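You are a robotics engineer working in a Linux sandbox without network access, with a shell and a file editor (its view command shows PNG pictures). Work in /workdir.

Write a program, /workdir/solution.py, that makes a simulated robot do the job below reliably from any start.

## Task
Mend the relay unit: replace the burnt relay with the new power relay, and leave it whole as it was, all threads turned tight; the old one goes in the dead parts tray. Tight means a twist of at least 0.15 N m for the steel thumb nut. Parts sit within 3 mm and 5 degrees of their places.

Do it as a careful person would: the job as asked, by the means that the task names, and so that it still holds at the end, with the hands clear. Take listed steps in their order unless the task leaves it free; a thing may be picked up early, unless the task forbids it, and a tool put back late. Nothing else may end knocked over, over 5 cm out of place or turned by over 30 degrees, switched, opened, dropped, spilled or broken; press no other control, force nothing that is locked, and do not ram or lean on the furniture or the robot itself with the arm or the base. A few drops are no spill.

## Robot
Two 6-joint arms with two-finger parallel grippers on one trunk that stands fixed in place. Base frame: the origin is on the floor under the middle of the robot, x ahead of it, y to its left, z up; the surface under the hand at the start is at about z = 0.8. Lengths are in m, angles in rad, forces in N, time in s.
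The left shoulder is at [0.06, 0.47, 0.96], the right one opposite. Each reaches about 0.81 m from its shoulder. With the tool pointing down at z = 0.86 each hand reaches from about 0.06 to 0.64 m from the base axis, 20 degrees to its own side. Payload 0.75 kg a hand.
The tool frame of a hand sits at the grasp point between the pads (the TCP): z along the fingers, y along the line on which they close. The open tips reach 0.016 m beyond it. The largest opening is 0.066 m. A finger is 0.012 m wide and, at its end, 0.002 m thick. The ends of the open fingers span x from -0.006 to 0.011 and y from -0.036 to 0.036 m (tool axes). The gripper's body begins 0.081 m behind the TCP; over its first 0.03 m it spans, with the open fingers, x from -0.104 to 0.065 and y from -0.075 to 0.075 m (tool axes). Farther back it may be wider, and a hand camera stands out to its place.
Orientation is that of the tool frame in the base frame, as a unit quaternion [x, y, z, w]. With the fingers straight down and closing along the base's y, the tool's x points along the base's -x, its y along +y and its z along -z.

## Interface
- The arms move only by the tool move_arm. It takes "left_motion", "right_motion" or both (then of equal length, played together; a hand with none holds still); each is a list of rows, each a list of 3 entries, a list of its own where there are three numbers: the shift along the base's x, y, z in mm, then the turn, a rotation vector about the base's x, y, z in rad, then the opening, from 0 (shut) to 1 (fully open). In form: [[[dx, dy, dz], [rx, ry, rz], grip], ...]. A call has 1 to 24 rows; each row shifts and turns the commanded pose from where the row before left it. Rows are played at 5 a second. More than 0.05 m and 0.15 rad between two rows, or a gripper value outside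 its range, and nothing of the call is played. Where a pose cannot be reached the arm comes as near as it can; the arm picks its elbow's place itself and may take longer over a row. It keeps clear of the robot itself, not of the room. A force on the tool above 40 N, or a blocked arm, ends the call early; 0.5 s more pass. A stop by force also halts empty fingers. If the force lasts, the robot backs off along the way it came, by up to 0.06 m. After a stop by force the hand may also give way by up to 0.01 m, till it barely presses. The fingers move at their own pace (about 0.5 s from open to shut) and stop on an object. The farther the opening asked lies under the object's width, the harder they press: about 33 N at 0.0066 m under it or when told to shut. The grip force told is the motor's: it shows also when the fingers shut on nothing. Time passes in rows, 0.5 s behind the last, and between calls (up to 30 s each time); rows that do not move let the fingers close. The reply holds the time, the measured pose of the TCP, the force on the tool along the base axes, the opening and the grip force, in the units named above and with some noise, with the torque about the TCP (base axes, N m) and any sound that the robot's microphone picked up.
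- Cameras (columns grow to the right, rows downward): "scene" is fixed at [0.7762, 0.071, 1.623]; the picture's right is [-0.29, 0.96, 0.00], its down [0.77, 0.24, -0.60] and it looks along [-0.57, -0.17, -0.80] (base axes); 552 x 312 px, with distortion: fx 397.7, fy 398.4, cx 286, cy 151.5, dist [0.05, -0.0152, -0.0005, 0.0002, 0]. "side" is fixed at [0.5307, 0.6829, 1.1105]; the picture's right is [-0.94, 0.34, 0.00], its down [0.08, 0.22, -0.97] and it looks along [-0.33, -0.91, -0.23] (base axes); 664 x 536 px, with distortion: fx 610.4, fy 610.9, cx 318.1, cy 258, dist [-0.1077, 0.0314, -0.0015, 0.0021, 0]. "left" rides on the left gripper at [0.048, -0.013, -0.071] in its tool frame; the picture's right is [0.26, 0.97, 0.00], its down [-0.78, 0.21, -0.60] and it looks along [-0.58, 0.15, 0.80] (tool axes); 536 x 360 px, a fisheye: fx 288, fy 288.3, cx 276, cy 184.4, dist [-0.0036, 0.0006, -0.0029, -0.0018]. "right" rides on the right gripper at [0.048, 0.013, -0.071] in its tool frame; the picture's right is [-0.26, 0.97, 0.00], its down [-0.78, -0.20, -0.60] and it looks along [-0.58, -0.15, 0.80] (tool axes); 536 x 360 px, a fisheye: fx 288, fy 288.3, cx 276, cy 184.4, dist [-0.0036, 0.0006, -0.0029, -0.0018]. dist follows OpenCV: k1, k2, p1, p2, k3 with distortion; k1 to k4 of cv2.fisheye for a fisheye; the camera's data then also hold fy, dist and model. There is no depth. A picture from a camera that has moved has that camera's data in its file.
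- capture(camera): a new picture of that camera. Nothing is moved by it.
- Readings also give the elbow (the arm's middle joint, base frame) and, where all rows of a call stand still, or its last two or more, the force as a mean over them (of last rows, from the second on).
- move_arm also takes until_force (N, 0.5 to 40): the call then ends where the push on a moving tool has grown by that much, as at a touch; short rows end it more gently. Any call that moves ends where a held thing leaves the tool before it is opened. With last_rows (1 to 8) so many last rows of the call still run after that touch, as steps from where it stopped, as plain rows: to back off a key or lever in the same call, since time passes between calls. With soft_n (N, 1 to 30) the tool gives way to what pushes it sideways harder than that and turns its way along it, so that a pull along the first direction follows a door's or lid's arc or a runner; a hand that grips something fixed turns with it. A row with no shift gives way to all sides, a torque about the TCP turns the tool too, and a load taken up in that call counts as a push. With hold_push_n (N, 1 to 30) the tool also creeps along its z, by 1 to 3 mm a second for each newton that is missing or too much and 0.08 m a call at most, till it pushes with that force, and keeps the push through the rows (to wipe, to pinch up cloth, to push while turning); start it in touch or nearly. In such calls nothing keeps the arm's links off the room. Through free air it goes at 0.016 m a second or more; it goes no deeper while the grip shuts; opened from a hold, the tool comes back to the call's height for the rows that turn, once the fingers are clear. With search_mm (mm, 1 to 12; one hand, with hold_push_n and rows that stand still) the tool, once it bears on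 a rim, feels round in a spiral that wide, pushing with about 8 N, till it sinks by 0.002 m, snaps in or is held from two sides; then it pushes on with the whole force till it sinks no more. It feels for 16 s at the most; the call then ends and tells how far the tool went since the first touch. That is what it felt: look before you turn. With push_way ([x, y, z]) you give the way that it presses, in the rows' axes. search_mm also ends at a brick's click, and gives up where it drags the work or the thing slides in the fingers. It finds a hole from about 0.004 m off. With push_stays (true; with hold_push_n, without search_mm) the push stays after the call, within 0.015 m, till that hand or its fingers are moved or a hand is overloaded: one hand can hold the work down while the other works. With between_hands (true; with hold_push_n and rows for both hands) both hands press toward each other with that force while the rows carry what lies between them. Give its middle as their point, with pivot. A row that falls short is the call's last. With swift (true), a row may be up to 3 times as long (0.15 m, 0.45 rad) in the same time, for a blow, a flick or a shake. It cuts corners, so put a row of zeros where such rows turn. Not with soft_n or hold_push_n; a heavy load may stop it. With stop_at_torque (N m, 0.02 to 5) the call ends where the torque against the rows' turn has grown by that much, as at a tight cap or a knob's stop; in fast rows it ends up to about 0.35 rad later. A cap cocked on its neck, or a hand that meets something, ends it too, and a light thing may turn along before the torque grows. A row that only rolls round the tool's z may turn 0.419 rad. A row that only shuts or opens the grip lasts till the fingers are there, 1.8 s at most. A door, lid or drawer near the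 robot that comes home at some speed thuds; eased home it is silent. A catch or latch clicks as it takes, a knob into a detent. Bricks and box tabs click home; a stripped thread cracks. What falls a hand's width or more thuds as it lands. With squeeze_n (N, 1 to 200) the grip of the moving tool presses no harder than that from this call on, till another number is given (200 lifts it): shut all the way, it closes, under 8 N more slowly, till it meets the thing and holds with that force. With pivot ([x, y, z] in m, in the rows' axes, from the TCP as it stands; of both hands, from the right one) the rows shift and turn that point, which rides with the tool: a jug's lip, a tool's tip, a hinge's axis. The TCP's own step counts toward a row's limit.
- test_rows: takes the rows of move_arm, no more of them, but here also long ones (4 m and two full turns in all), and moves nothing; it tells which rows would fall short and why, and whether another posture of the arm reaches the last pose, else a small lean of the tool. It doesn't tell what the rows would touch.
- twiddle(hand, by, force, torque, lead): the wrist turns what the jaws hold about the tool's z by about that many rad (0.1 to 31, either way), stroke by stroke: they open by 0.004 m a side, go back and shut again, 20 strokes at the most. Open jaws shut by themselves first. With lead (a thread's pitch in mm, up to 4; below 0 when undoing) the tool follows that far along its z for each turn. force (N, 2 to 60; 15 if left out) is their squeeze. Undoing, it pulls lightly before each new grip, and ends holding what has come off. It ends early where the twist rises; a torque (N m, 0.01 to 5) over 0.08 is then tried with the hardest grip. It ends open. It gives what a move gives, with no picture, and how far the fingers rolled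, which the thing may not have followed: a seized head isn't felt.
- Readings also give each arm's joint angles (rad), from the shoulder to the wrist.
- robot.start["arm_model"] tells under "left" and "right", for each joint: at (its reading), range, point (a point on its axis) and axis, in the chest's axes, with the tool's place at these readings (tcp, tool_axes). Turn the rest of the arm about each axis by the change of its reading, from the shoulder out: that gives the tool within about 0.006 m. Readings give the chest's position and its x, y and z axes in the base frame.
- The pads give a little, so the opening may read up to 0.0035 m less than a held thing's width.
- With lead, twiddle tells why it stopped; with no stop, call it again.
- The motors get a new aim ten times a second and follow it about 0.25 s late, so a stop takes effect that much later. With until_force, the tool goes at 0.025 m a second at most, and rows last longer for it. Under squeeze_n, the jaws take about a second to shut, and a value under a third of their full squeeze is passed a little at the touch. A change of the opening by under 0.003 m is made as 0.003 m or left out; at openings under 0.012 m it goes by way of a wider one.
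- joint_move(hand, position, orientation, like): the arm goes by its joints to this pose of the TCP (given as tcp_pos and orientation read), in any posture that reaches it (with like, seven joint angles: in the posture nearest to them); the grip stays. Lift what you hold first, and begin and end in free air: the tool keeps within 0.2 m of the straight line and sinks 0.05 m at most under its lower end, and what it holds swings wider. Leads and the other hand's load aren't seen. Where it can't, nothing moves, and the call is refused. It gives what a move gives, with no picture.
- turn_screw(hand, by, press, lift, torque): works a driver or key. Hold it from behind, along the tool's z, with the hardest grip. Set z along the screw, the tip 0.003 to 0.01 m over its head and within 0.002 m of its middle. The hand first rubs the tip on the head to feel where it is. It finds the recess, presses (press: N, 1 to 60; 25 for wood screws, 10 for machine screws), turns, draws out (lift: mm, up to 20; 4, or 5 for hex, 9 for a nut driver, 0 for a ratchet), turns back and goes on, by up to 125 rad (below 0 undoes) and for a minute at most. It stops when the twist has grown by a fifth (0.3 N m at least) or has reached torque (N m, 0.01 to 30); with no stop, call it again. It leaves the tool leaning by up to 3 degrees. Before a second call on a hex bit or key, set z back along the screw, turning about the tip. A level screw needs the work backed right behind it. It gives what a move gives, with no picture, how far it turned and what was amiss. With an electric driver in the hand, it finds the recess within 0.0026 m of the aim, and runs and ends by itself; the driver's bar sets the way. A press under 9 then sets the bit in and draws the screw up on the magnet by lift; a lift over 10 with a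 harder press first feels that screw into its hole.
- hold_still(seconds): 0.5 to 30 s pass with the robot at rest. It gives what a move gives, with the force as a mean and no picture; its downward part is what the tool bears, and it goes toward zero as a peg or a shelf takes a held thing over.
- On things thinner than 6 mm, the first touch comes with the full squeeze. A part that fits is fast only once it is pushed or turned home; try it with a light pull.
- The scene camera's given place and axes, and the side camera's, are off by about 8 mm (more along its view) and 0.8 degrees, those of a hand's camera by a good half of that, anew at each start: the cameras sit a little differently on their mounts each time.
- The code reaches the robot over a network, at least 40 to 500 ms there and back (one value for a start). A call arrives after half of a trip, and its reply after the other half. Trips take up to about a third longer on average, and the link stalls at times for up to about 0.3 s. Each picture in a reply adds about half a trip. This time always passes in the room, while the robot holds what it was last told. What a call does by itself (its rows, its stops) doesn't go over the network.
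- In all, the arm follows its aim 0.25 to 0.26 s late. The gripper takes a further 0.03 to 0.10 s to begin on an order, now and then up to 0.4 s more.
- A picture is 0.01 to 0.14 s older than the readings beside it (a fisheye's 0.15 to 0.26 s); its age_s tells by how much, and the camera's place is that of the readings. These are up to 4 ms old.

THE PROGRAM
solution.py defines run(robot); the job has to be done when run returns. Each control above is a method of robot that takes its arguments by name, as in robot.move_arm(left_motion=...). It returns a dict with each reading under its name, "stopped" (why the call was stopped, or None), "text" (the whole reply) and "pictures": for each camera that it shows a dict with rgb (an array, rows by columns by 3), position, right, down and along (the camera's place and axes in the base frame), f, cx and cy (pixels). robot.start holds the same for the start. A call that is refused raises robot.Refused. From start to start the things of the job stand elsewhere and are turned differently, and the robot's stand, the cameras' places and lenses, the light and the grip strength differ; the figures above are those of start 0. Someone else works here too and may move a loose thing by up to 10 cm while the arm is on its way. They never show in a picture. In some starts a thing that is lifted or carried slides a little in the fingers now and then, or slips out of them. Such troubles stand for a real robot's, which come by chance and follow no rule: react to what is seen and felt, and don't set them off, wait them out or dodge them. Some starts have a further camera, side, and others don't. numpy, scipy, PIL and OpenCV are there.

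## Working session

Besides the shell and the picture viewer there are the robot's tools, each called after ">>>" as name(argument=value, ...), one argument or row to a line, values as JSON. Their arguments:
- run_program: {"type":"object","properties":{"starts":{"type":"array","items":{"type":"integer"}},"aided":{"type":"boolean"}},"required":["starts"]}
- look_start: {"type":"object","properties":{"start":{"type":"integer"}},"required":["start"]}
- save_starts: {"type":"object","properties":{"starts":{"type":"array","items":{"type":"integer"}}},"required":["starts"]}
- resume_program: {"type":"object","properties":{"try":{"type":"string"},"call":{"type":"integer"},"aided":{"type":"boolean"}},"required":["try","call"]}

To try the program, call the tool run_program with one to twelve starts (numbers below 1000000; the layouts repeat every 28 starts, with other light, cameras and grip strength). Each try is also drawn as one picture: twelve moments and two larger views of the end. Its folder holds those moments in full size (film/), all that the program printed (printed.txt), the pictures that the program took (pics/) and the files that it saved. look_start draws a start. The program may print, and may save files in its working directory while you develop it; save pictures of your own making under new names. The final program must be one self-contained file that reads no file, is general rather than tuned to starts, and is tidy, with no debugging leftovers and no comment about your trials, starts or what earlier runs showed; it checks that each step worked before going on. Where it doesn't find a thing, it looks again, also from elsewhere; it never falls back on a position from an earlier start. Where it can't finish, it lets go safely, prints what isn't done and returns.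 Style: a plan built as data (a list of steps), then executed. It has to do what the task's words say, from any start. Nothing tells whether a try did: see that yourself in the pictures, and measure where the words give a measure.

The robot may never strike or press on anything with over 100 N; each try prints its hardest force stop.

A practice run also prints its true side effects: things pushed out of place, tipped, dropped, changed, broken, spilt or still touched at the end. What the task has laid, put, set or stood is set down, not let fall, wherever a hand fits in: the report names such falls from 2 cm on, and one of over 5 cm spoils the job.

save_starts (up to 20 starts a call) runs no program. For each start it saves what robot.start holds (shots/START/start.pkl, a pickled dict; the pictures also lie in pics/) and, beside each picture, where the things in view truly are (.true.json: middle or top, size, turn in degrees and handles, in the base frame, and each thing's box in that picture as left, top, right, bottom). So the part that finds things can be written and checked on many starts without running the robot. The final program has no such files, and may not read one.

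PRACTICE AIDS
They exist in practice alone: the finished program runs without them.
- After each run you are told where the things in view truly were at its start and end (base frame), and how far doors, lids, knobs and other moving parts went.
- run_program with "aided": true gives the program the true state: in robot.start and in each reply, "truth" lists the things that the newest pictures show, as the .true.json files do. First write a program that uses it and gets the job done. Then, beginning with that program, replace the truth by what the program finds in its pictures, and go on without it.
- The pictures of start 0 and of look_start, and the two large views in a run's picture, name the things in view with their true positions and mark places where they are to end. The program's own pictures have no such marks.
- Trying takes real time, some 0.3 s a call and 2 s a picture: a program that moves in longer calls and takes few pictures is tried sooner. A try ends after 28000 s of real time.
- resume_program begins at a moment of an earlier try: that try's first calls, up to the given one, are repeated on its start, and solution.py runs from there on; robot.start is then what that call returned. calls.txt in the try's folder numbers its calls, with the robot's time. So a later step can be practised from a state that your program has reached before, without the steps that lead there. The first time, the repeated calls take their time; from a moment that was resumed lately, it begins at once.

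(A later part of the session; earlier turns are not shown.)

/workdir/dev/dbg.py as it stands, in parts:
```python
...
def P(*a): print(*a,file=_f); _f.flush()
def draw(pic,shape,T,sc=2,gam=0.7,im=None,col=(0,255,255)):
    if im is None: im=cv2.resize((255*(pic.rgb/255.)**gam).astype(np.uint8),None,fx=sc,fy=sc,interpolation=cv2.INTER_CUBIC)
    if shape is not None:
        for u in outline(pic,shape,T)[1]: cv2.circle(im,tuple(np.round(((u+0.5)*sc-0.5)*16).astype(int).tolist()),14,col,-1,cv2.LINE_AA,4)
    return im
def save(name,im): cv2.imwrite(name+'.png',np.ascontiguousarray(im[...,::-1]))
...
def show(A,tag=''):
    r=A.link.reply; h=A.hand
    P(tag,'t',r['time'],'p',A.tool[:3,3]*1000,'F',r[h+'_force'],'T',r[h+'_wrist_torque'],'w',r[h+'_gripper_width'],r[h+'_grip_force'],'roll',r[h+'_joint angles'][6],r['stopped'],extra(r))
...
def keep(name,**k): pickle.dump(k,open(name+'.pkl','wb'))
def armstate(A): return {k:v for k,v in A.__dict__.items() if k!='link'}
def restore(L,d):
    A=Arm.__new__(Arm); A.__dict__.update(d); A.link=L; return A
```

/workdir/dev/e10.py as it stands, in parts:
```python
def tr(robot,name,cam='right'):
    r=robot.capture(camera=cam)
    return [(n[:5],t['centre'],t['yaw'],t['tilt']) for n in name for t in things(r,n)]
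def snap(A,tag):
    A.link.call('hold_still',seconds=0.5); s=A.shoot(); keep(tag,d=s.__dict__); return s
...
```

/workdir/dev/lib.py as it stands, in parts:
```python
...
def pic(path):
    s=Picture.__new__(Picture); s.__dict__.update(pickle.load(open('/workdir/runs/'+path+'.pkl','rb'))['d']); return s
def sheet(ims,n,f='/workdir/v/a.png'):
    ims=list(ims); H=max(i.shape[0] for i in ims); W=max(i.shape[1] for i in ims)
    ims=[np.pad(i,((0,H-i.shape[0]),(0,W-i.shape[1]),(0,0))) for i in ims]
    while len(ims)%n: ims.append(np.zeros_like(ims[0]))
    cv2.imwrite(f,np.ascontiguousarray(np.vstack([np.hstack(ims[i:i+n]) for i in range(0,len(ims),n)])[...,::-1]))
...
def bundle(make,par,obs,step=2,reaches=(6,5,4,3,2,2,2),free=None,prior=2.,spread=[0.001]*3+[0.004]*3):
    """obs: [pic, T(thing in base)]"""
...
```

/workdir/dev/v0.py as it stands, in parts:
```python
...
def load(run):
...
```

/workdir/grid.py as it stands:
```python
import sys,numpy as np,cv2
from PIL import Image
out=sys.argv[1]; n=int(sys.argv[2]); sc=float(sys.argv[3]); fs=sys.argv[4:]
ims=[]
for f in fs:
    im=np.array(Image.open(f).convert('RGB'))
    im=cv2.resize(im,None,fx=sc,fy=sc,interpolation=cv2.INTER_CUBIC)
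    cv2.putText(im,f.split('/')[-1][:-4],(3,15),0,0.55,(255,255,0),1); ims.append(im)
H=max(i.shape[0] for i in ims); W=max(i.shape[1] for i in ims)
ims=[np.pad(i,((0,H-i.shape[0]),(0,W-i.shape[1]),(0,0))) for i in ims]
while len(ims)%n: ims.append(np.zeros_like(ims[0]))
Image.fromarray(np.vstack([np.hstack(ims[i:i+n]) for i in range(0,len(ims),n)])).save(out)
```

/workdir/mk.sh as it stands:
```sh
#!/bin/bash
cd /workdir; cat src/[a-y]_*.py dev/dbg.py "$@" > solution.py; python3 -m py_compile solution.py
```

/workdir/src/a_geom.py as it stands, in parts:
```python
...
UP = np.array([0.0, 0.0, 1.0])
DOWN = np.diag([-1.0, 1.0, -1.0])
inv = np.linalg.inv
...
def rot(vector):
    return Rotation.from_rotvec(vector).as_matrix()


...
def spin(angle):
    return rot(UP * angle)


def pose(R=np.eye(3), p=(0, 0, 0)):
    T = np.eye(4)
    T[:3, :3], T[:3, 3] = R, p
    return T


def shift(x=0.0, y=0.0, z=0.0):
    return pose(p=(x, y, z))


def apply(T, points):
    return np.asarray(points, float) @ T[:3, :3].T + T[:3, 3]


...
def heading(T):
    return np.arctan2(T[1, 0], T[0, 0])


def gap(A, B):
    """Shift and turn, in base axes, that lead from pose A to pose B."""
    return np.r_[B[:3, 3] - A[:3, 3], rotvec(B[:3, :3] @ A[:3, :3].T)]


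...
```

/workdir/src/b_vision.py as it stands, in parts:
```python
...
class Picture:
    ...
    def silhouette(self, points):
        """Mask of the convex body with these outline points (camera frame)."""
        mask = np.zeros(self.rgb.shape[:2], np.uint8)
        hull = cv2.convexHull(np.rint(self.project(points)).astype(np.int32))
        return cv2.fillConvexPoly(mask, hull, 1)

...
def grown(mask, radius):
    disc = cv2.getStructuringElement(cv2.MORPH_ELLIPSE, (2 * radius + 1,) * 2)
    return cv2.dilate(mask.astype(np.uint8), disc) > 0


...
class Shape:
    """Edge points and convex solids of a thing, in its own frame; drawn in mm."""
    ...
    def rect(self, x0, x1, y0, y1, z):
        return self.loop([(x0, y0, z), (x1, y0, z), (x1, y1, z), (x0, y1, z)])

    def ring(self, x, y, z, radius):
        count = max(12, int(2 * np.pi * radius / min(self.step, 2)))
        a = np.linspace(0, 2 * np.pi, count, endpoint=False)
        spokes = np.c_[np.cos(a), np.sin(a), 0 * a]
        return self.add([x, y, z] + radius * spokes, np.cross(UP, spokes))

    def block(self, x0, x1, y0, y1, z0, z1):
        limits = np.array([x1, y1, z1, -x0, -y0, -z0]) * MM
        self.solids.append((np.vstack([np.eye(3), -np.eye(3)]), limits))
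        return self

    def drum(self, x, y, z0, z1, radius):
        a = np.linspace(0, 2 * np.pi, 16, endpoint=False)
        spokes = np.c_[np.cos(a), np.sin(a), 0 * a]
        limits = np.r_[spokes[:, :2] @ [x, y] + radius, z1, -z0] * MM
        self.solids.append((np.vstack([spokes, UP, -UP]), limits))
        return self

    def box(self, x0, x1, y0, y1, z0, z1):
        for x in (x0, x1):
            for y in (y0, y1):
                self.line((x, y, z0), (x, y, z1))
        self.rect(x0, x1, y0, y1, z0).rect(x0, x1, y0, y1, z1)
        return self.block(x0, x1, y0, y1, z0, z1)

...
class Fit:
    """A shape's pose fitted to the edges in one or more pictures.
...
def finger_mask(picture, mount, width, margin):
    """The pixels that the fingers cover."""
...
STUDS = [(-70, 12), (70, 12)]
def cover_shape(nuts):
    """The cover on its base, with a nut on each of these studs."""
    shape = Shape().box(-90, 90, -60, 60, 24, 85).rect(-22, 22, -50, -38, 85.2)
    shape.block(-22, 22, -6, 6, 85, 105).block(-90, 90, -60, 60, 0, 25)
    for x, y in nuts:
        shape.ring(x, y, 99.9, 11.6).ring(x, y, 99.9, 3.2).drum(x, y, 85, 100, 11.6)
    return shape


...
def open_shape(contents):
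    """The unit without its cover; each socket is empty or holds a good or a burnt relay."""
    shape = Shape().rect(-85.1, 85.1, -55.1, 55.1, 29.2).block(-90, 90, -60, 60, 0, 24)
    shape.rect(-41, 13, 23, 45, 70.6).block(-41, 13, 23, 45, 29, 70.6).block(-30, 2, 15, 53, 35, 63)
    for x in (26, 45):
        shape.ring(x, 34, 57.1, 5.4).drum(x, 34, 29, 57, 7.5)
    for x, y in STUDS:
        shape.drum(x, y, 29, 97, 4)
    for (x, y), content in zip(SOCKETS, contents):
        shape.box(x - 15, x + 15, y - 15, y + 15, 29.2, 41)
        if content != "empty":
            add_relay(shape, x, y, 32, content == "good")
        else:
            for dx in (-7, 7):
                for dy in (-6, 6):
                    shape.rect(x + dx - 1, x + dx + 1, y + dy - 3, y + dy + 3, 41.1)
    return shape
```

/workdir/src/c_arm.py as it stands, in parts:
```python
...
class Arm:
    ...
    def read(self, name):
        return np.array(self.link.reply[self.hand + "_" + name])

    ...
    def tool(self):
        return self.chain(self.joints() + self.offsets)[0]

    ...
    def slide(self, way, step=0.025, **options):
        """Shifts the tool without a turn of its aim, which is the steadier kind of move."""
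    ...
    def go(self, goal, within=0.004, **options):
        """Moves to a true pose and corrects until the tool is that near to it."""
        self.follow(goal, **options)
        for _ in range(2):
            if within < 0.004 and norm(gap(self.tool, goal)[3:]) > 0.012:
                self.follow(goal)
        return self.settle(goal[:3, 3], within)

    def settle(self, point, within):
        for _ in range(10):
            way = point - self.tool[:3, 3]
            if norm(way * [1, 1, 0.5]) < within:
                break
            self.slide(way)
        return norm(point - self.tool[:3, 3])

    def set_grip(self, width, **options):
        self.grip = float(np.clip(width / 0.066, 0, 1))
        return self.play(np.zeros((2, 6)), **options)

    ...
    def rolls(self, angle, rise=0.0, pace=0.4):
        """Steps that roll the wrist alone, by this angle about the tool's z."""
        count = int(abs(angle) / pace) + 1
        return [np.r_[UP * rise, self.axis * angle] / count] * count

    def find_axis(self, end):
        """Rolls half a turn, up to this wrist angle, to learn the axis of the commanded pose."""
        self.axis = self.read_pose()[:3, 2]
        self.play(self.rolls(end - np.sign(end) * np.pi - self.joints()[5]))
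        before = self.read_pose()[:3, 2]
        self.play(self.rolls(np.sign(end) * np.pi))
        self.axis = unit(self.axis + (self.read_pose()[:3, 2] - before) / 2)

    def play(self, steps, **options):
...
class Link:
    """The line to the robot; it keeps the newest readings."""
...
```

View /workdir/v/a.png

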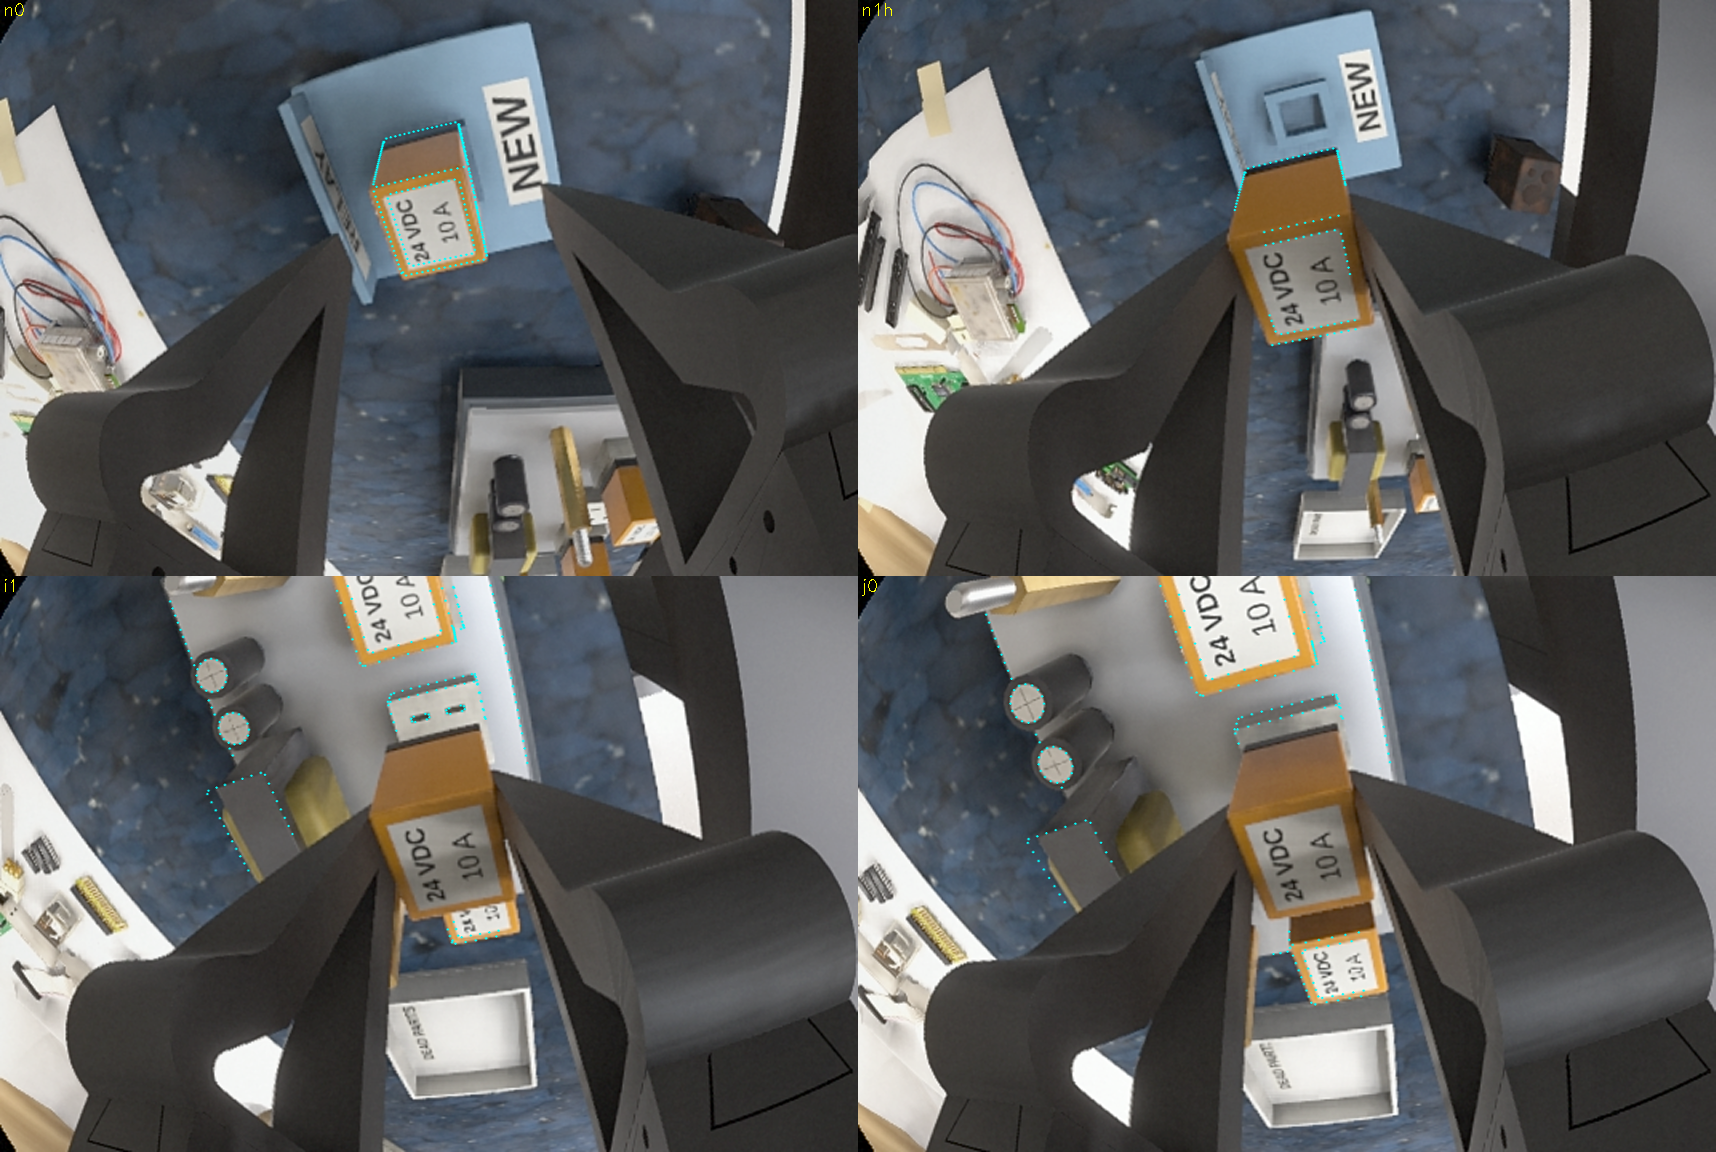

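```bash
cd /workdir && tail -1 runs/020_start15/calls.txt; python3 - <<'E'
s=open('/workdir/src/b_vision.py').read()
s=s.replace('''    for x, y in nuts:
        shape.ring(x, y, 99.9, 11.6).ring(x, y, 99.9, 3.2).drum(x, y, 85, 100, 11.6)
    return shape
''','''    for x, y in STUDS:
        if (x, y) in nuts:
            shape.ring(x, y, 99.9, 11.6).ring(x, y, 99.9, 3.2).drum(x, y, 85, 100, 11.6)
        else:
            shape.ring(x, y, 85.1, 4.5)
    return shape


def nut_shape():
    shape = Shape(1.5).ring(0, 0, 15, 11.6).ring(0, 0, 15, 3.2).ring(0, 0, 0, 11.8)
    return shape.drum(0, 0, 0, 15, 11.6)
''')
open('/workdir/src/b_vision.py','w').write(s)
s=open('/workdir/dev/e10.py').read()
open('/workdir/dev/x.py','w').write(s[:s.index('def run')]+'''def see(A,s,sh,T,spread,tag,cam=None):
    cam=s.pose if cam is None else cam
    f=Fit(sh,[(s,cam)],T,spread,(12,8,5,3,2,2)); P(tag,gap(T,f.pose)*1000,'%.2f'%f.score,f.count)
    save(tag,draw(s,sh,inv(cam)@f.pose)); return f.pose
def hide(A,s,sh,H): s.hidden|=grown(s.silhouette(apply(inv(A.mount)@H,sh.points)),4)
''')
E
cat > dev/e11.py <<'E'
def run(robot):
    d=pickle.load(open('/workdir/runs/020_start15/s8.pkl','rb')); L=Link(robot); A=restore(L,d['A']); U=d['U']; g=['good']*3
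    C=pose(spin(np.radians(-101)),[0.357,-0.565,0.776]); R=spin(heading(C)+np.pi)@DOWN; sh=cover_shape([]); A.grip=0.5
    A.slide(UP*0.05); A.go(pose(R,apply(C,[0,0,0.2]))); A.go(pose(R,apply(C,[0,0,0.14])),0.002)
    C=see(A,snap(A,'c0'),sh,C,[0.005,0.005,0.002,0.008,0.008,0.05],'c0'); R=spin(heading(C)+np.pi)@DOWN
    A.go(pose(R,apply(C,[0,0,0.105])),0.0007); A.set_grip(0); show(A,'grip'); H=inv(A.tool)@C; sp=[0.002,0.001,0.002,0.03,0.06,0.02]
    A.slide(UP*0.02,step=0.006); H=see(A,snap(A,'c1'),sh,H,sp,'c1',A.mount)
    A.slide(UP*0.095,step=0.008); show(A,'up')
    for k,off in enumerate(([0.07,0.06,0.088],[0.0,0.06,0.088],[0.0,-0.06,0.088])):
        A.go(U@shift(*off)@inv(H),step=0.015); s=snap(A,'d%d'%k); H=see(A,s,sh,H,sp,'d%dh'%k,A.mount); hide(A,s,sh,H)
        V=see(A,s,open_shape(g),U,[0.003]*2+[0.002,0.005,0.005,0.02],'d%d'%k)
    A.go(U@shift(0,0,0.082)@inv(H),0.0006); show(A,'over'); P(gap(U,A.tool@H)*1000,tr(robot,['unit cover','relay unit'],'side'))
    keep('s9',A=armstate(A),B=d['B'],U=U,H=H)
    for i in range(30):
        z0=A.tool[2,3]; e=gap(A.tool@H,U); A.slide(np.r_[e[:2]*0.7,-0.008 if e[2]<-0.022 else -0.003],step=0.004); show(A,'d'); P(gap(U,A.tool@H)*1000)
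        if A.read('force')[2]>8: break
    P(tr(robot,['unit cover','relay unit'],'side'))
    A.set_grip(0.035); A.slide(UP*0.04); U=see(A,snap(A,'e'),sh,U,[0.003]*3+[0.02]*3,'e'); P(tr(robot,['unit cover','relay unit']))
    keep('s10',A=armstate(A),B=d['B'],U=U,H=H)
    N=pose(p=[0.267,-0.413,0.8]); ns=nut_shape(); A.grip=0.6
    A.go(pose(DOWN,N[:3,3]+UP*0.17)); A.go(pose(DOWN,N[:3,3]+UP*0.05),0.002); N=see(A,snap(A,'n0'),ns,N,[0.004,0.004,0.001,0.004,0.004,0.001],'n0')
    A.go(pose(DOWN,N[:3,3]+UP*0.0195),0.0006); A.set_grip(0); show(A,'nut'); H=inv(A.tool)@N; A.slide(UP*0.03,step=0.01)
    H=see(A,snap(A,'n1'),ns,H,[0.003,0.001,0.002,0.02,0.06,0.001],'n1',A.mount); P('H',H[:3,3]*1000,H[:3,2])
    A.slide(UP*0.1); S=pose(p=apply(U,[0.07,0.012,0.098]))
    A.go(shift(z=0.025)@S@inv(H)); s=snap(A,'n2'); hide(A,s,ns,H); U=see(A,s,sh,U,[0.003]*3+[0.005,0.005,0.02],'n2'); S=pose(p=apply(U,[0.07,0.012,0.098]))
    A.find_axis(-2.7); T=A.tool; N=T@H; A.go(pose(rot(np.cross(N[:3,2],UP))@N[:3,:3],S[:3,3]+UP*0.004)@inv(H),0.0005)
    s=snap(A,'n3'); H=see(A,s,ns,H,[0.002,0.001,0.002,0.02,0.03,0.001],'n3h',A.mount); hide(A,s,ns,H); U=see(A,s,sh,U,[0.003]*3+[0.005,0.005,0.02],'n3'); S=pose(p=apply(U,[0.07,0.012,0.098]))
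    A.settle(A.tool[:3,3]+S[:3,3]+UP*0.002-(A.tool@H)[:3,3],0.0004); P(((A.tool@H)[:3,3]-S[:3,3])*1000,(A.tool@H)[:3,2])
    keep('s11',A=armstate(A),B=d['B'],U=U,H=H)
    for i in range(12):
        z0=A.tool[2,3]; A.slide(-UP*0.0015); show(A,'d'); P(((A.tool@H)[:3,3]-S[:3,3])*1000)
        if A.read('force')[2]>7: break
    P(tr(robot,['steel thumb nut'])); z=A.tool[2,3]
    for i in range(14):
        A.grip=0.; A.play([np.zeros(6)]*3); A.play(A.rolls(5.5,-0.00086),stop_at_torque=0.2,squeeze_n=15); show(A,'t'); stop=L.reply['stopped']; P(tr(robot,['steel thumb nut','relay unit']))
        if stop: break
        A.grip=0.5; A.play([np.zeros(6)]*3+A.rolls(-5.5)); z-=0.00086; A.settle(np.r_[S[:2,3],z],0.001)
    keep('s12',A=armstate(A),B=d['B'],U=U,H=H)
E
./mk.sh dev/x.py dev/e11.py
```

```text
393 570.1 s capture
```

>>> resume_program(
  try="020_start15",
  call=393,
  aided=true,
)

```text
start 15: the program ran to its end; ended at 812 s after 159 calls; force stops 0; side effects: none; picture: runs/021_start15/film.png
truly, at the start (base frame, m): relay unit middle [0.322, -0.112, 0.849], turned -100.0 degrees; unit cover middle [0.322, -0.112, 0.864], turned -100.0 degrees; power relay middle [0.36, -0.317, 0.833], turned -83.0 degrees; steel thumb nut middle [0.346, -0.046, 0.892], turned -100.0 degrees; steel thumb nut middle [0.321, -0.183, 0.892], turned -100.0 degrees; dead parts tray top [0.37, 0.101, 0.804], turned -103.0 degrees; dead parts tray middle [0.37, 0.101, 0.812], turned -103.0 degrees; relay holder middle [0.358, -0.318, 0.814], turned -83.0 degrees; jumper board middle [0.567, -0.033, 0.811], turned -73.0 degrees; edge connector adapter middle [0.55, -0.099, 0.804], turned -95.0 degrees; chip tester power switch middle [0.567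, 0.294, 0.845], slid to 0.0 (shut 0.0, open 0.012); tin signal modulator middle [0.578, -0.243, 0.813], turned -98.0 degrees; 20-pin memory chip marked 006 middle [0.554, -0.15, 0.805], turned -102.0 degrees; printer port bracket middle [0.627, -0.022, 0.813], turned -82.0 degrees; clear relay middle [0.598, -0.108, 0.812], turned -83.0 degrees; 20-pin memory chip marked 005 middle [0.564, -0.151, 0.805], turned -112.0 degrees
truly, at the end (base frame, m): relay unit middle [0.32, -0.117, 0.849], turned -99.0 degrees; unit cover middle [0.33, -0.117, 0.876], turned -106.0 degrees; power relay middle [0.299, -0.065, 0.855], turned -99.0 degrees; steel thumb nut middle [0.328, -0.412, 0.807], turned -6.0 degrees; steel thumb nut middle [0.29, -0.219, 0.812], turned 27.0 degrees; burnt relay middle [0.253, -0.281, 0.822], turned -101.0 degrees; dead parts tray top [0.37, 0.101, 0.804], turned -103.0 degrees; relay holder middle [0.356, -0.318, 0.814], turned -84.0 degrees; glue flake middle [0.521, -0.267, 0.802], turned -70.0 degrees; 20-pin memory chip marked 006 middle [0.554, -0.15, 0.805], turned -102.0 degrees; 20-pin memory chip marked 005 middle [0.564, -0.151, 0.805], turned -112.0 degrees; edge connector adapter middle [0.55, -0.099, 0.804], turned -95.0 degrees; 16-pin memory chip middle [0.578, -0.154, 0.805], turned -98.0 degrees; tin signal modulator middle [0.578, -0.243, 0.813], turned -98.0 degrees; red wire middle [0.581, -0.267, 0.803]; orange wire middle [0.589, -0.266, 0.805]
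truly, parts that move: chip tester power switch slides from 0 (shut) to 12 (open) mm: 0 at the start, 0 to 0 on the way, 0 at the end; cell tester load key slides from 0 (shut) to 2 (open) mm: -0 at the start, -0 to -0 on the way, -0 at the end; chip tester test key slides from 0 (shut) to 2 (open) mm: -0 at the start, -0 to -0 on the way, -0 at the end; cell contact slider slides from 0 (shut) to 7 (open) mm: 0 at the start, 0 to 0 on the way, 0 at the end
```

```bash
cd /workdir/runs/021_start15 && cut -c1-220 log.txt | head -75; python3 ../../grid.py /workdir/v/a.png 3 0.6 c0.png c1.png d0.png d1.png d2.png e.png
```

```text
c0 [ 2.95  4.4   1.13  2.95 -4.44  8.19] 0.97 110
grip t 583.2 p [ 359.72 -561.38  881.92] F [1.2, -1.8, 3.8] T [0.01, 0.06, -0.14] w 0.0125 32.7 roll -1.758 None []
c1 [ 0.5  -1.12 -0.1   9.96 -1.67  1.19] 1.00 77
up t 589.5 p [ 360.56 -560.32  992.17] F [0.2, -0.7, -7.7] T [-0.07, -0.05, 0.0] w 0.0125 33.1 roll -1.77 None []
d0h [-0.06  0.12  0.01 -1.17  0.02 -0.8 ] 0.96 74
d0 [0. 0. 0. 0. 0. 0.] 0.00 0
d1h [ 0.11  0.12  0.07 -1.36  1.71 -0.74] 0.97 75
d1 [0. 0. 0. 0. 0. 0.] 0.00 0
d2h [-2.77 -4.46  6.89 89.75 10.15  2.62] 0.76 62
d2 [0. 0. 0. 0. 0. 0.] 0.00 0
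over t 609.2 p [ 324.98 -118.74  994.25] F [-5.9, -6.4, -3.3] T [-0.08, -0.01, -0.11] w 0.0125 33.1 roll -0.609 None []
[-0.58  0.88 82.2   5.09  0.61  1.37] [('unit ', [0.319, -0.119, 0.947], -100.0, 5), ('relay', [0.319, -0.116, 0.849], -100.0, 0)]
d t 610.9 p [ 326.73 -118.54  986.4 ] F [2.3, 4.3, 0.5] T [-0.11, 0.01, -0.05] w 0.0125 33.4 roll -0.614 None []
[ 1.85  1.68 74.34 10.38 -5.47  0.33]
d t 612.3 p [ 325.25 -119.74  978.28] F [3.4, 4.0, 0.3] T [-0.11, 0.0, 0.05] w 0.0125 33.0 roll -0.613 None []
[ 0.23  0.33 66.22  8.88 -4.11 -1.65]
d t 613.7 p [ 324.39 -120.33  970.39] F [-1.5, -0.8, -0.9] T [-0.01, -0.12, 0.0] w 0.0125 33.0 roll -0.613 None []
[-0.77 -0.12 58.35 10.15 -2.8  -3.89]
d t 615.2 p [ 325.54 -119.63  961.93] F [0.7, 2.9, 1.9] T [-0.09, 0.03, -0.06] w 0.0125 33.0 roll -0.616 None []
[ 0.74  0.88 49.88 12.8  -6.01 -3.26]
d t 616.6 p [ 325.09 -119.93  953.34] F [0.7, 1.2, 0.8] T [-0.15, 0.0, -0.04] w 0.0125 33.0 roll -0.618 None []
[ 0.31  0.56 41.29 12.53 -6.09 -6.77]
d t 618.0 p [ 324.74 -120.83  945.55] F [1.0, 2.3, 2.3] T [-0.12, 0.0, -0.03] w 0.0125 33.2 roll -0.62 None []
[-0.16 -0.19 33.52 13.85 -4.97 -7.49]
d t 619.5 p [ 324.59 -120.73  937.27] F [0.1, -0.1, 1.0] T [-0.09, -0.04, 0.04] w 0.0125 32.8 roll -0.62 None []
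[-0.29 -0.1  25.23 13.7  -5.12 -8.12]
d t 620.9 p [ 324.85 -121.04  928.99] F [1.2, 1.1, 3.2] T [-0.25, 0.03, -0.04] w 0.0125 33.1 roll -0.621 None []
[-0.   -0.42 16.95 13.54 -5.34 -8.73]
d t 622.0 p [ 324.94 -120.84  928.39] F [1.2, 0.1, 6.8] T [-0.28, 0.06, 0.08] w 0.0125 32.3 roll -0.621 None []
[ 0.56 -0.09 16.34 14.8  -9.57 -7.54]
d t 623.0 p [ 325.25 -120.55  928.3 ] F [3.0, 2.7, 12.9] T [-0.36, 0.04, 0.03] w 0.0125 33.1 roll -0.621 None []
[  1.03   0.35  16.26  16.14 -11.05  -7.64]
[('unit ', [0.319, -0.121, 0.881], -100.0, 5), ('relay', [0.319, -0.116, 0.849], -100.0, 0)]
e [  4.88   5.82   1.21  42.22 -56.05 -13.01] 0.48 59
[('unit ', [0.323, -0.121, 0.879], -100.0, 10), ('relay', [0.319, -0.116, 0.849], -100.0, 0)]
n0 [ 2.86  1.78 -1.18  0.11  0.63 -0.  ] 0.77 67
nut t 640.2 p [ 270.62 -412.45  818.38] F [-2.5, -0.8, 0.6] T [-0.01, 0.12, 0.05] w 0.0224 32.7 roll 0.199 None []
n1 [  -4.08   -1.68    1.66  -18.33 -139.05    1.07] 0.59 32
H [-3.48 -0.25 21.22] [ 0.15 -0.03 -0.99]
n2 [ -0.31   0.04  -1.27   0.79  -0.28 -18.57] 0.24 20
n3h [ -1.88  -0.86   2.11  10.57 -30.8    2.43] 0.70 39
n3 [  1.04  -9.4    8.95 -10.8    4.49  25.1 ] 0.47 64
[-0.07 -0.72  1.49] [0.04 0.   1.  ]
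d t 673.4 p [ 324.46 -192.91  930.65] F [2.4, 4.1, 1.5] T [-0.08, 0.1, -0.09] w 0.0224 33.6 roll -2.59 None []
[1.17 0.61 1.54]
d t 674.4 p [ 324.06 -193.22  928.95] F [2.5, 3.4, 1.2] T [-0.07, 0.06, 0.0] w 0.0224 33.0 roll -2.59 None []
[ 0.82  0.31 -0.16]
d t 675.5 p [ 324.18 -193.33  927.47] F [0.6, 2.6, 2.6] T [-0.04, 0.08, -0.05] w 0.0224 33.1 roll -2.59 None []
[ 0.98  0.25 -1.64]
d t 676.5 p [ 324.09 -193.35  926.39] F [2.0, 2.9, 2.0] T [-0.03, 0.08, -0.03] w 0.0224 33.5 roll -2.59 None []
[ 0.93  0.29 -2.73]
d t 677.6 p [ 324.21 -193.16  925.31] F [0.4, 1.4, 3.9] T [-0.02, 0.03, 0.02] w 0.0224 32.8 roll -2.59 None []
[ 1.08  0.53 -3.81]
d t 678.6 p [ 324.43 -192.96  922.73] F [0.4, 1.1, 1.6] T [-0.06, 0.08, -0.02] w 0.0224 32.9 roll -2.59 None []
[ 1.26  0.71 -6.39]
d t 679.6 p [ 324.63 -192.87  921.12] F [0.1, 0.3, 3.1] T [-0.05, 0.1, 0.04] w 0.0224 32.8 roll -2.59 None []
[ 1.47  0.76 -7.99]
d t 680.7 p [ 324.85 -192.98  920.14] F [1.3, 1.3, 4.2] T [-0.04, 0.09, 0.04] w 0.0224 32.7 roll -2.59 None []
[ 1.73  0.7  -8.98]
d t 681.7 p [ 325.06 -192.89  919.76] F [1.4, 0.9, 5.2] T [-0.11, 0.1, 0.03] w 0.0224 32.9 roll -2.59 None []
[ 1.98  0.84 -9.36]
d t 682.8 p [ 325.44 -192.69  919.55] F [0.1, 1.7, 6.0] T [-0.06, 0.1, -0.03] w 0.0224 33.1 roll -2.59 None []
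[ 2.42  1.   -9.57]
d t 683.8 p [ 325.88 -192.2   919.4 ] F [1.2, 1.8, 8.1] T [-0.08, 0.09, 0.0] w 0.0224 33.0 roll -2.59 None []
[ 2.88  1.64 -9.72]
[('steel', [0.328, -0.412, 0.807], -6.0, 0), ('steel', [0.325, -0.192, 0.909], 163.0, 9)]
t t 688.7 p [ 324.   -195.    912.14] F [-0.4, -1.4, 3.5] T [-0.03, 0.08, 0.09] w 0.0227 17.6 roll 2.908 None []
[('steel', [0.328, -0.412, 0.807], -6.0, 0), ('steel', [0.323, -0.195, 0.902], -151.0, 8), ('relay', [0.319, -0.116, 0.849], -100.0, 0)]
t t 702.0 p [ 309.62 -187.96  918.34] F [-7.9, -2.0, 0.8] T [-0.03, 0.16, 0.12] w 0.0224 13.0 roll 2.913 None []
[('steel', [0.328, -0.412, 0.807], -6.0, 0), ('steel', [0.314, -0.18, 0.901], -72.0, 10), ('relay', [0.319, -0.116, 0.849], -100.0, 0)]
t t 715.4 p [ 321.21 -196.05  916.52] F [2.9, 2.8, -1.0] T [-0.07, 0.02, 0.09] w 0.0 25.7 roll 2.906 None []
[('steel', [0.328, -0.412, 0.807], -6.0, 0), ('steel', [0.29, -0.219, 0.812], 27.0, 90), ('relay', [0.319, -0.116, 0.849], -100.0, 0)]
t t 729.0 p [ 321.19 -195.76  917.01] F [3.0, 2.1, -1.5] T [0.07, -0.04, 0.05] w 0.0 22.5 roll 2.911 None []
[('steel', [0.328, -0.412, 0.807], -6.0, 0), ('steel', [0.29, -0.219, 0.812], 27.0, 90), ('relay', [0.319, -0.116, 0.849], -100.0, 0)]
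t t 743.7 p [ 321.2  -195.05  916.33] F [1.7, 2.0, -1.2] T [-0.11, 0.01, 0.06] w 0.0 1.8 roll 2.906 None []
```

View /workdir/v/a.png

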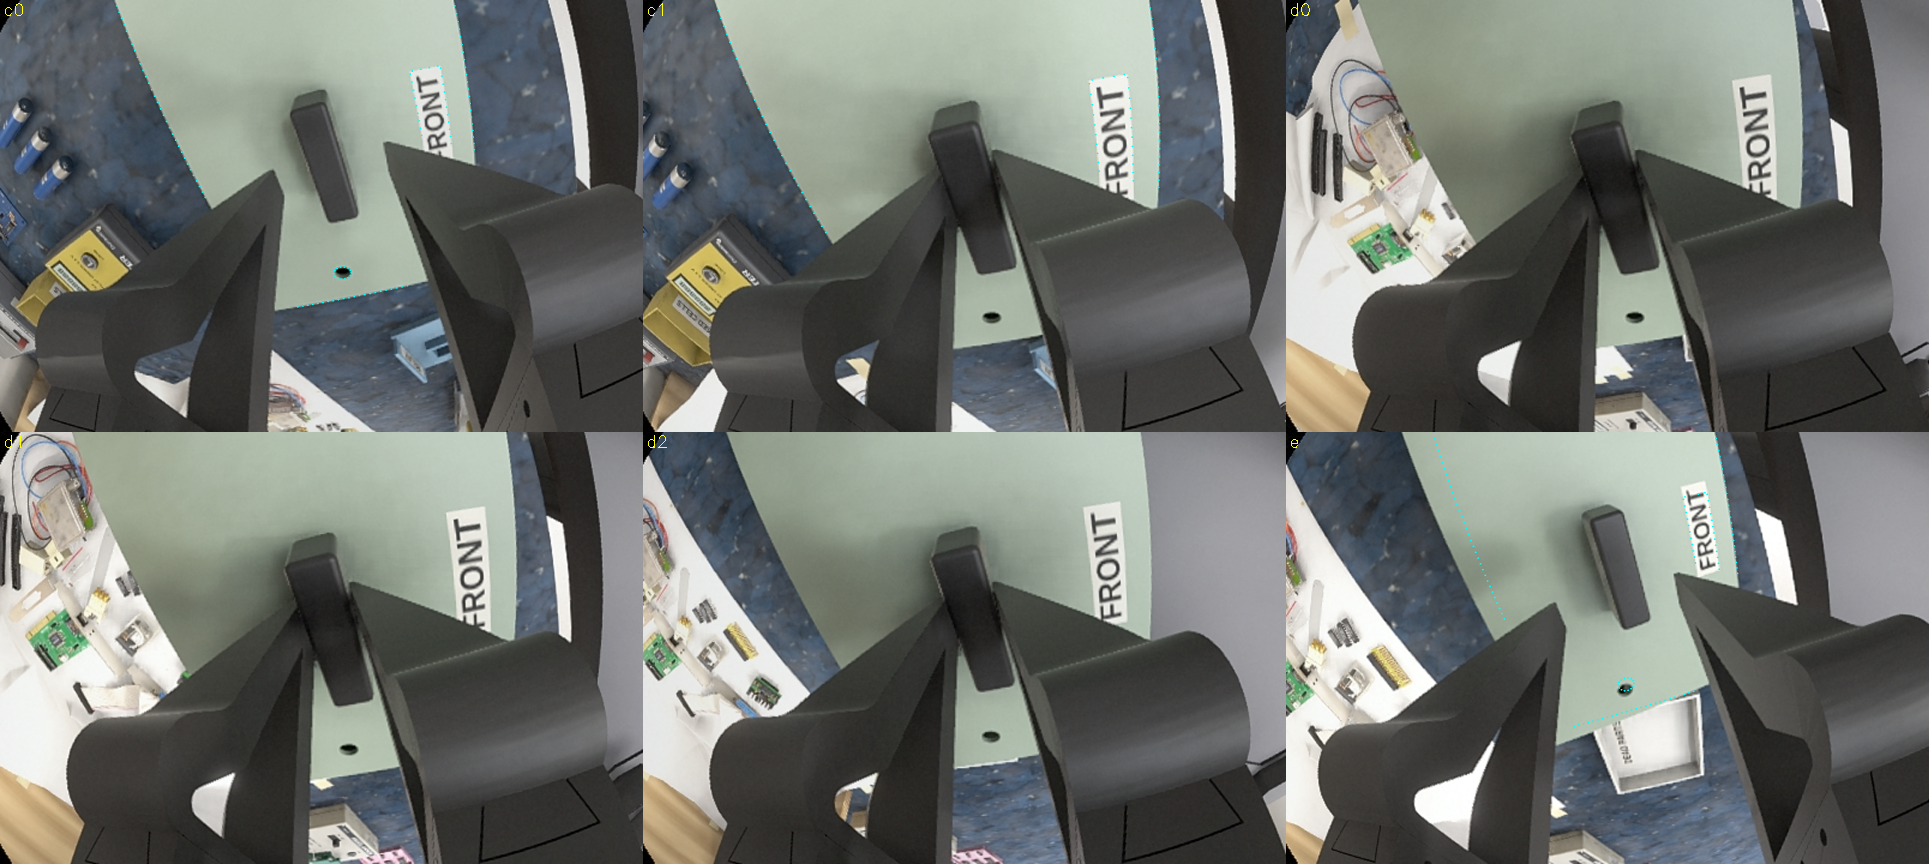

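```bash
cd /workdir && cat > dev/an15.py <<'E'
exec(open('/workdir/dev/lib.py').read())
ims=[]
for n in('021_start15/n0','021_start15/n1','021_start15/n3'):
    s=pic(n); ims.append(cv2.resize((255*(s.rgb/255.)**0.7).astype(np.uint8)[80:240,220:380],None,fx=4,fy=4,interpolation=cv2.INTER_CUBIC))
for n in('n0','n1','n3h'):
    ims.append(cv2.resize(cv2.imread('/workdir/runs/021_start15/%s.png'%n)[160:480,440:760,::-1],None,fx=2,fy=2))
sheet(ims,3)
E
python3 dev/an15.py; ls runs/021_start15/pics | head -40; grep -n "" runs/021_start15/calls.txt | sed -n 394,430p | awk '{printf "%s %s %s | ",$1,$2,$4}'
```

```text
449_right.json
449_right.png
455_right.json
455_right.png
461_right.json
461_right.png
467_right.json
467_right.png
470_right.json
470_right.png
473_right.json
473_right.png
476_side.json
476_side.png
488_side.json
488_side.png
492_right.json
492_right.png
493_right.json
493_right.png
498_right.json
498_right.png
505_right.json
505_right.png
510_right.json
510_right.png
521_right.json
521_right.png
543_right.json
543_right.png
547_right.json
547_right.png
554_right.json
554_right.png
561_right.json
561_right.png
569_right.json
569_right.png
577_right.json
577_right.png
394:394 571.6 move_arm | 395:395 576.5 move_arm | 396:396 577.5 move_arm | 397:397 579.1 move_arm | 398:398 580.3 hold_still | 399:399 580.4 capture | 400:400 582.0 move_arm | 401:401 583.2 move_arm | 402:402 584.9 move_arm | 403:403 586.0 hold_still | 404:404 586.2 capture | 405:405 589.5 move_arm | 406:406 595.1 move_arm | 407:407 596.3 move_arm | 408:408 597.4 move_arm | 409:409 598.5 hold_still | 410:410 598.6 capture | 411:411 600.8 move_arm | 412:412 602.0 hold_still | 413:413 602.1 capture | 414:414 605.1 move_arm | 415:415 606.2 hold_still | 416:416 606.4 capture | 417:417 608.2 move_arm |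 418:418 609.2 move_arm | 419:419 609.3 capture | 420:420 610.9 move_arm | 421:421 612.3 move_arm | 422:422 613.7 move_arm | 423:423 615.2 move_arm | 424:424 616.6 move_arm | 425:425 618.0 move_arm | 426:426 619.5 move_arm | 427:427 620.9 move_arm | 428:428 622.0 move_arm | 429:429 623.0 move_arm | 430:430 623.2 capture | 
```

View /workdir/v/a.png

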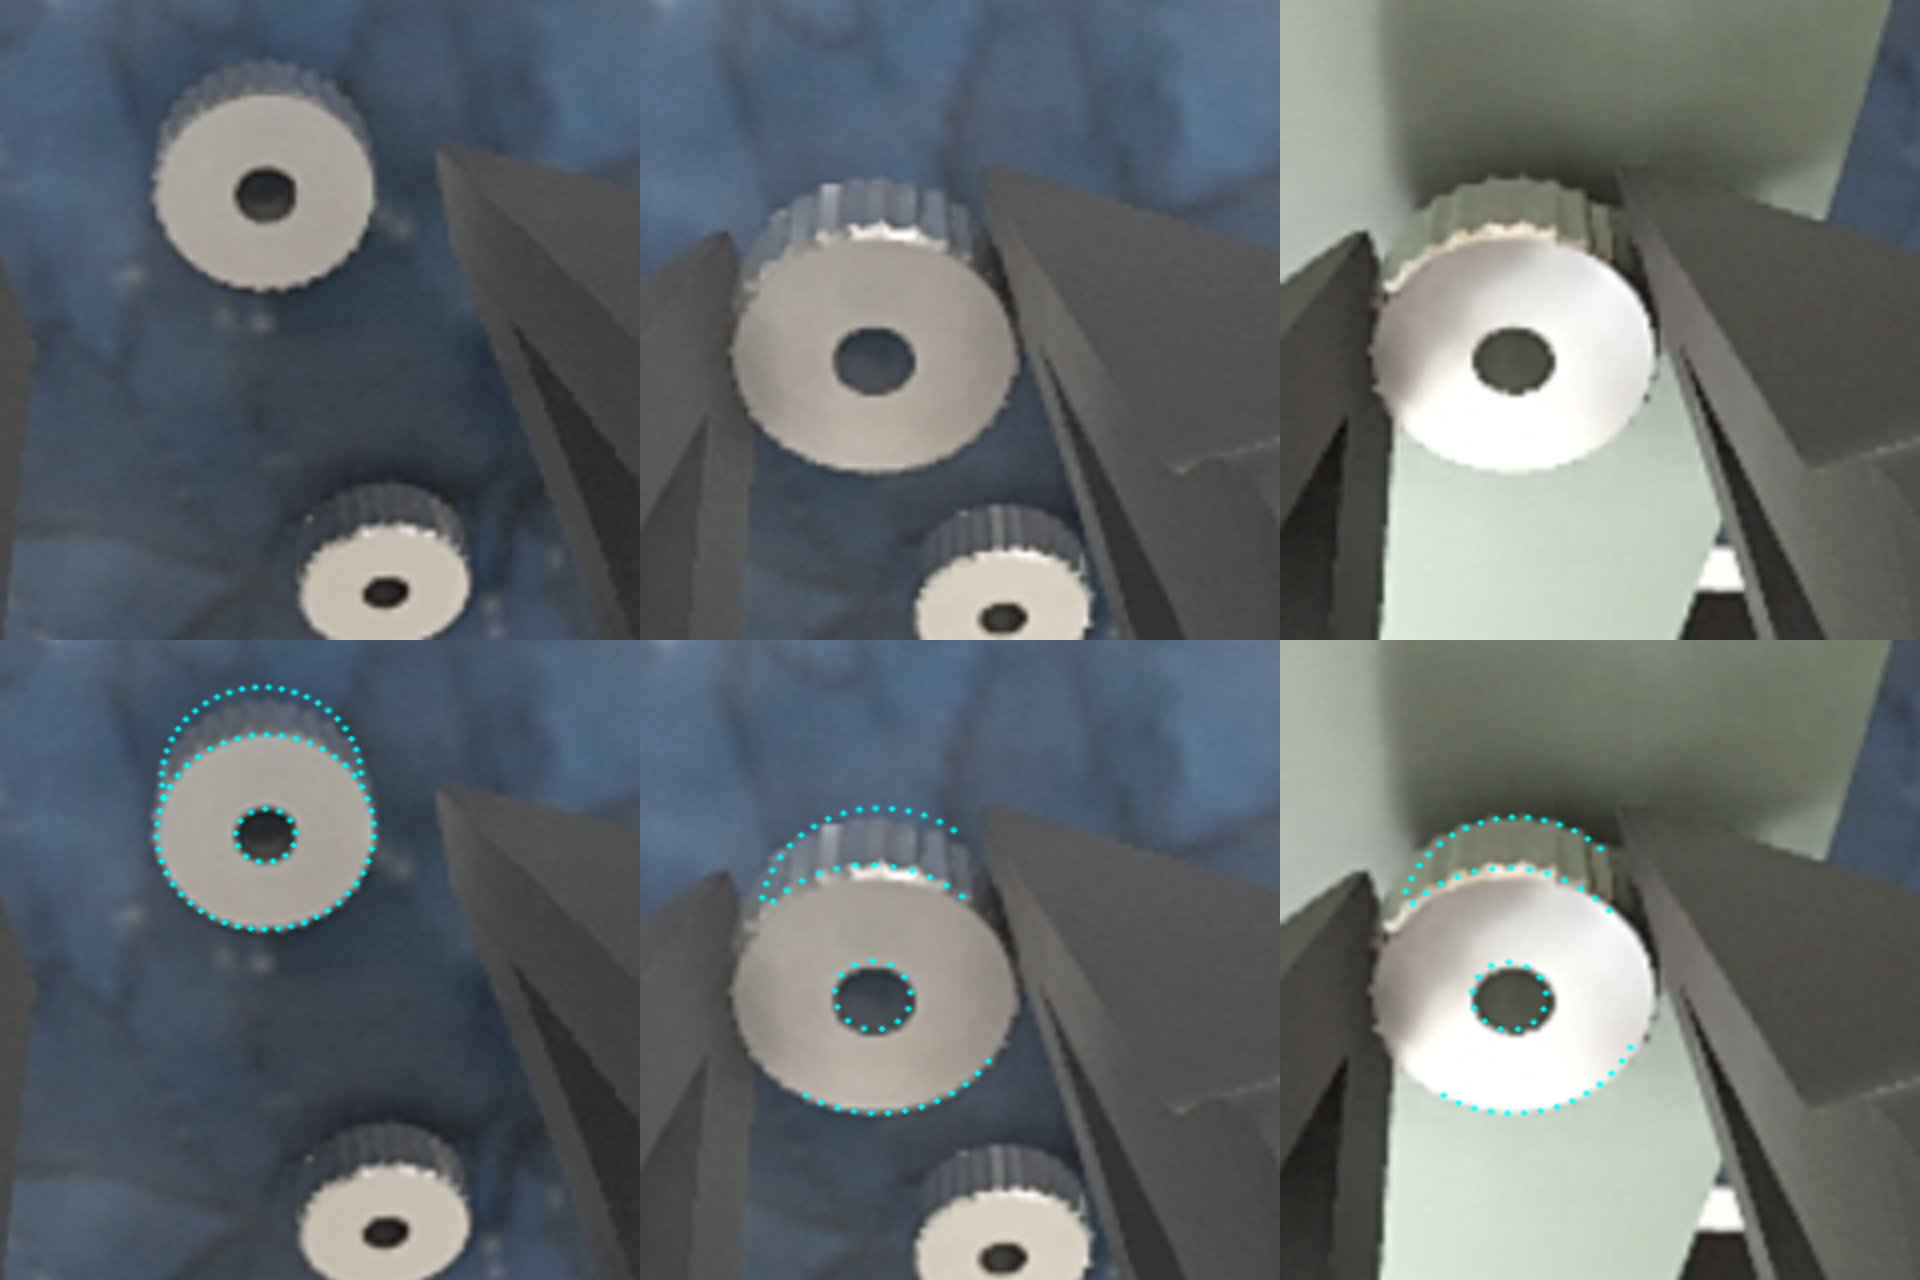

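```bash
cd /workdir && cat > dev/an16.py <<'E'
exec(open('/workdir/dev/lib.py').read())
s=pic('021_start15/n0'); N=pose(p=[0.2699,-0.4112,0.799])
s1=pic('021_start15/n1'); A=pickle.load(open('/workdir/runs/021_start15/s11.pkl','rb'))['A']; M=A['mount']
H=pose(DOWN,[0,0,0.0195]); obs=[[s,N]]
for n in('n1','n3'):
    t=pic('021_start15/'+n); t.hidden=finger_mask(t,M,t.width,1); obs.append([t,t.pose@inv(M)@H])
def make(m,p):
    m.ring(0,0,15,p['r']).ring(0,0,15,p['h']).ring(0,0,p['z'],11.8).drum(0,0,5,15,11.6)
par,m=bundle(make,dict(r=11.6,h=3.2,z=5.5),obs,step=1.5,free=['h','z'],spread=[0.003]*3+[0.004]*3,reaches=(8,6,5,4,3,2,2,2))
ims=[draw(o[0],m,inv(o[0].pose)@o[1],4)[320:960,880:1520] for o in obs]
for o in obs[1:]: print(gap(H,M@inv(o[0].pose)@o[1])*1000)
C=pose(spin(np.radians(-101)),[0.36,-0.561,0.777]); obs=[[pic('021_start15/c0'),C]]
d=pickle.load(open('/workdir/runs/021_start15/s9.pkl','rb')); H=pose(np.diag([1,-1,-1.]),[0,0,0.105])
for n in('c1','d0','d1'):
    t=pic('021_start15/'+n); obs.append([t,t.pose@inv(M)@H])
def make(m,p):
    g=type('o',(),p)
    m.box(-90,90,-60,60,24,85).rect(-22,22,-50,-38,85.2)
    for x,y in STUDS: m.ring(x,y,85.1,g.h)
    m.rect(-g.a,g.a,-g.b,g.b,g.z).rect(-g.a2,g.a2,-g.b2,g.b2,85.1).block(-21.5,21.5,-5.5,5.5,85,104)
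par,m=bundle(make,dict(h=4.5,a=21.5,b=6,z=104.5,a2=22,b2=6),obs,step=2,spread=[0.002]*3+[0.02]*3,reaches=(8,6,5,4,3,2,2,2))
ims+=[draw(o[0],m,inv(o[0].pose)@o[1],2)[40:680,330:970] for o in obs[:2]]
im=cv2.imread('/workdir/runs/021_start15/pics/476_side.png')[...,::-1]; ims.append(im[:536,:640])
sheet(ims,3)
E
python3 dev/an16.py
```

```text
[0.97 0.9  0.97] h=3.38(0.03) z=4.71(0.12)
[-0.73 -0.4  -0.01 -0.72  5.44 -0.  ]
[-0.77 -0.51  0.15  3.86  3.94 -0.01]
[0.98 0.96 0.92 0.92] h=3.98(0.09) a=22.94(0.06) b=6.22(0.02) z=104.82(0.14) a2=23.51(0.05) b2=5.14(0.39)
```

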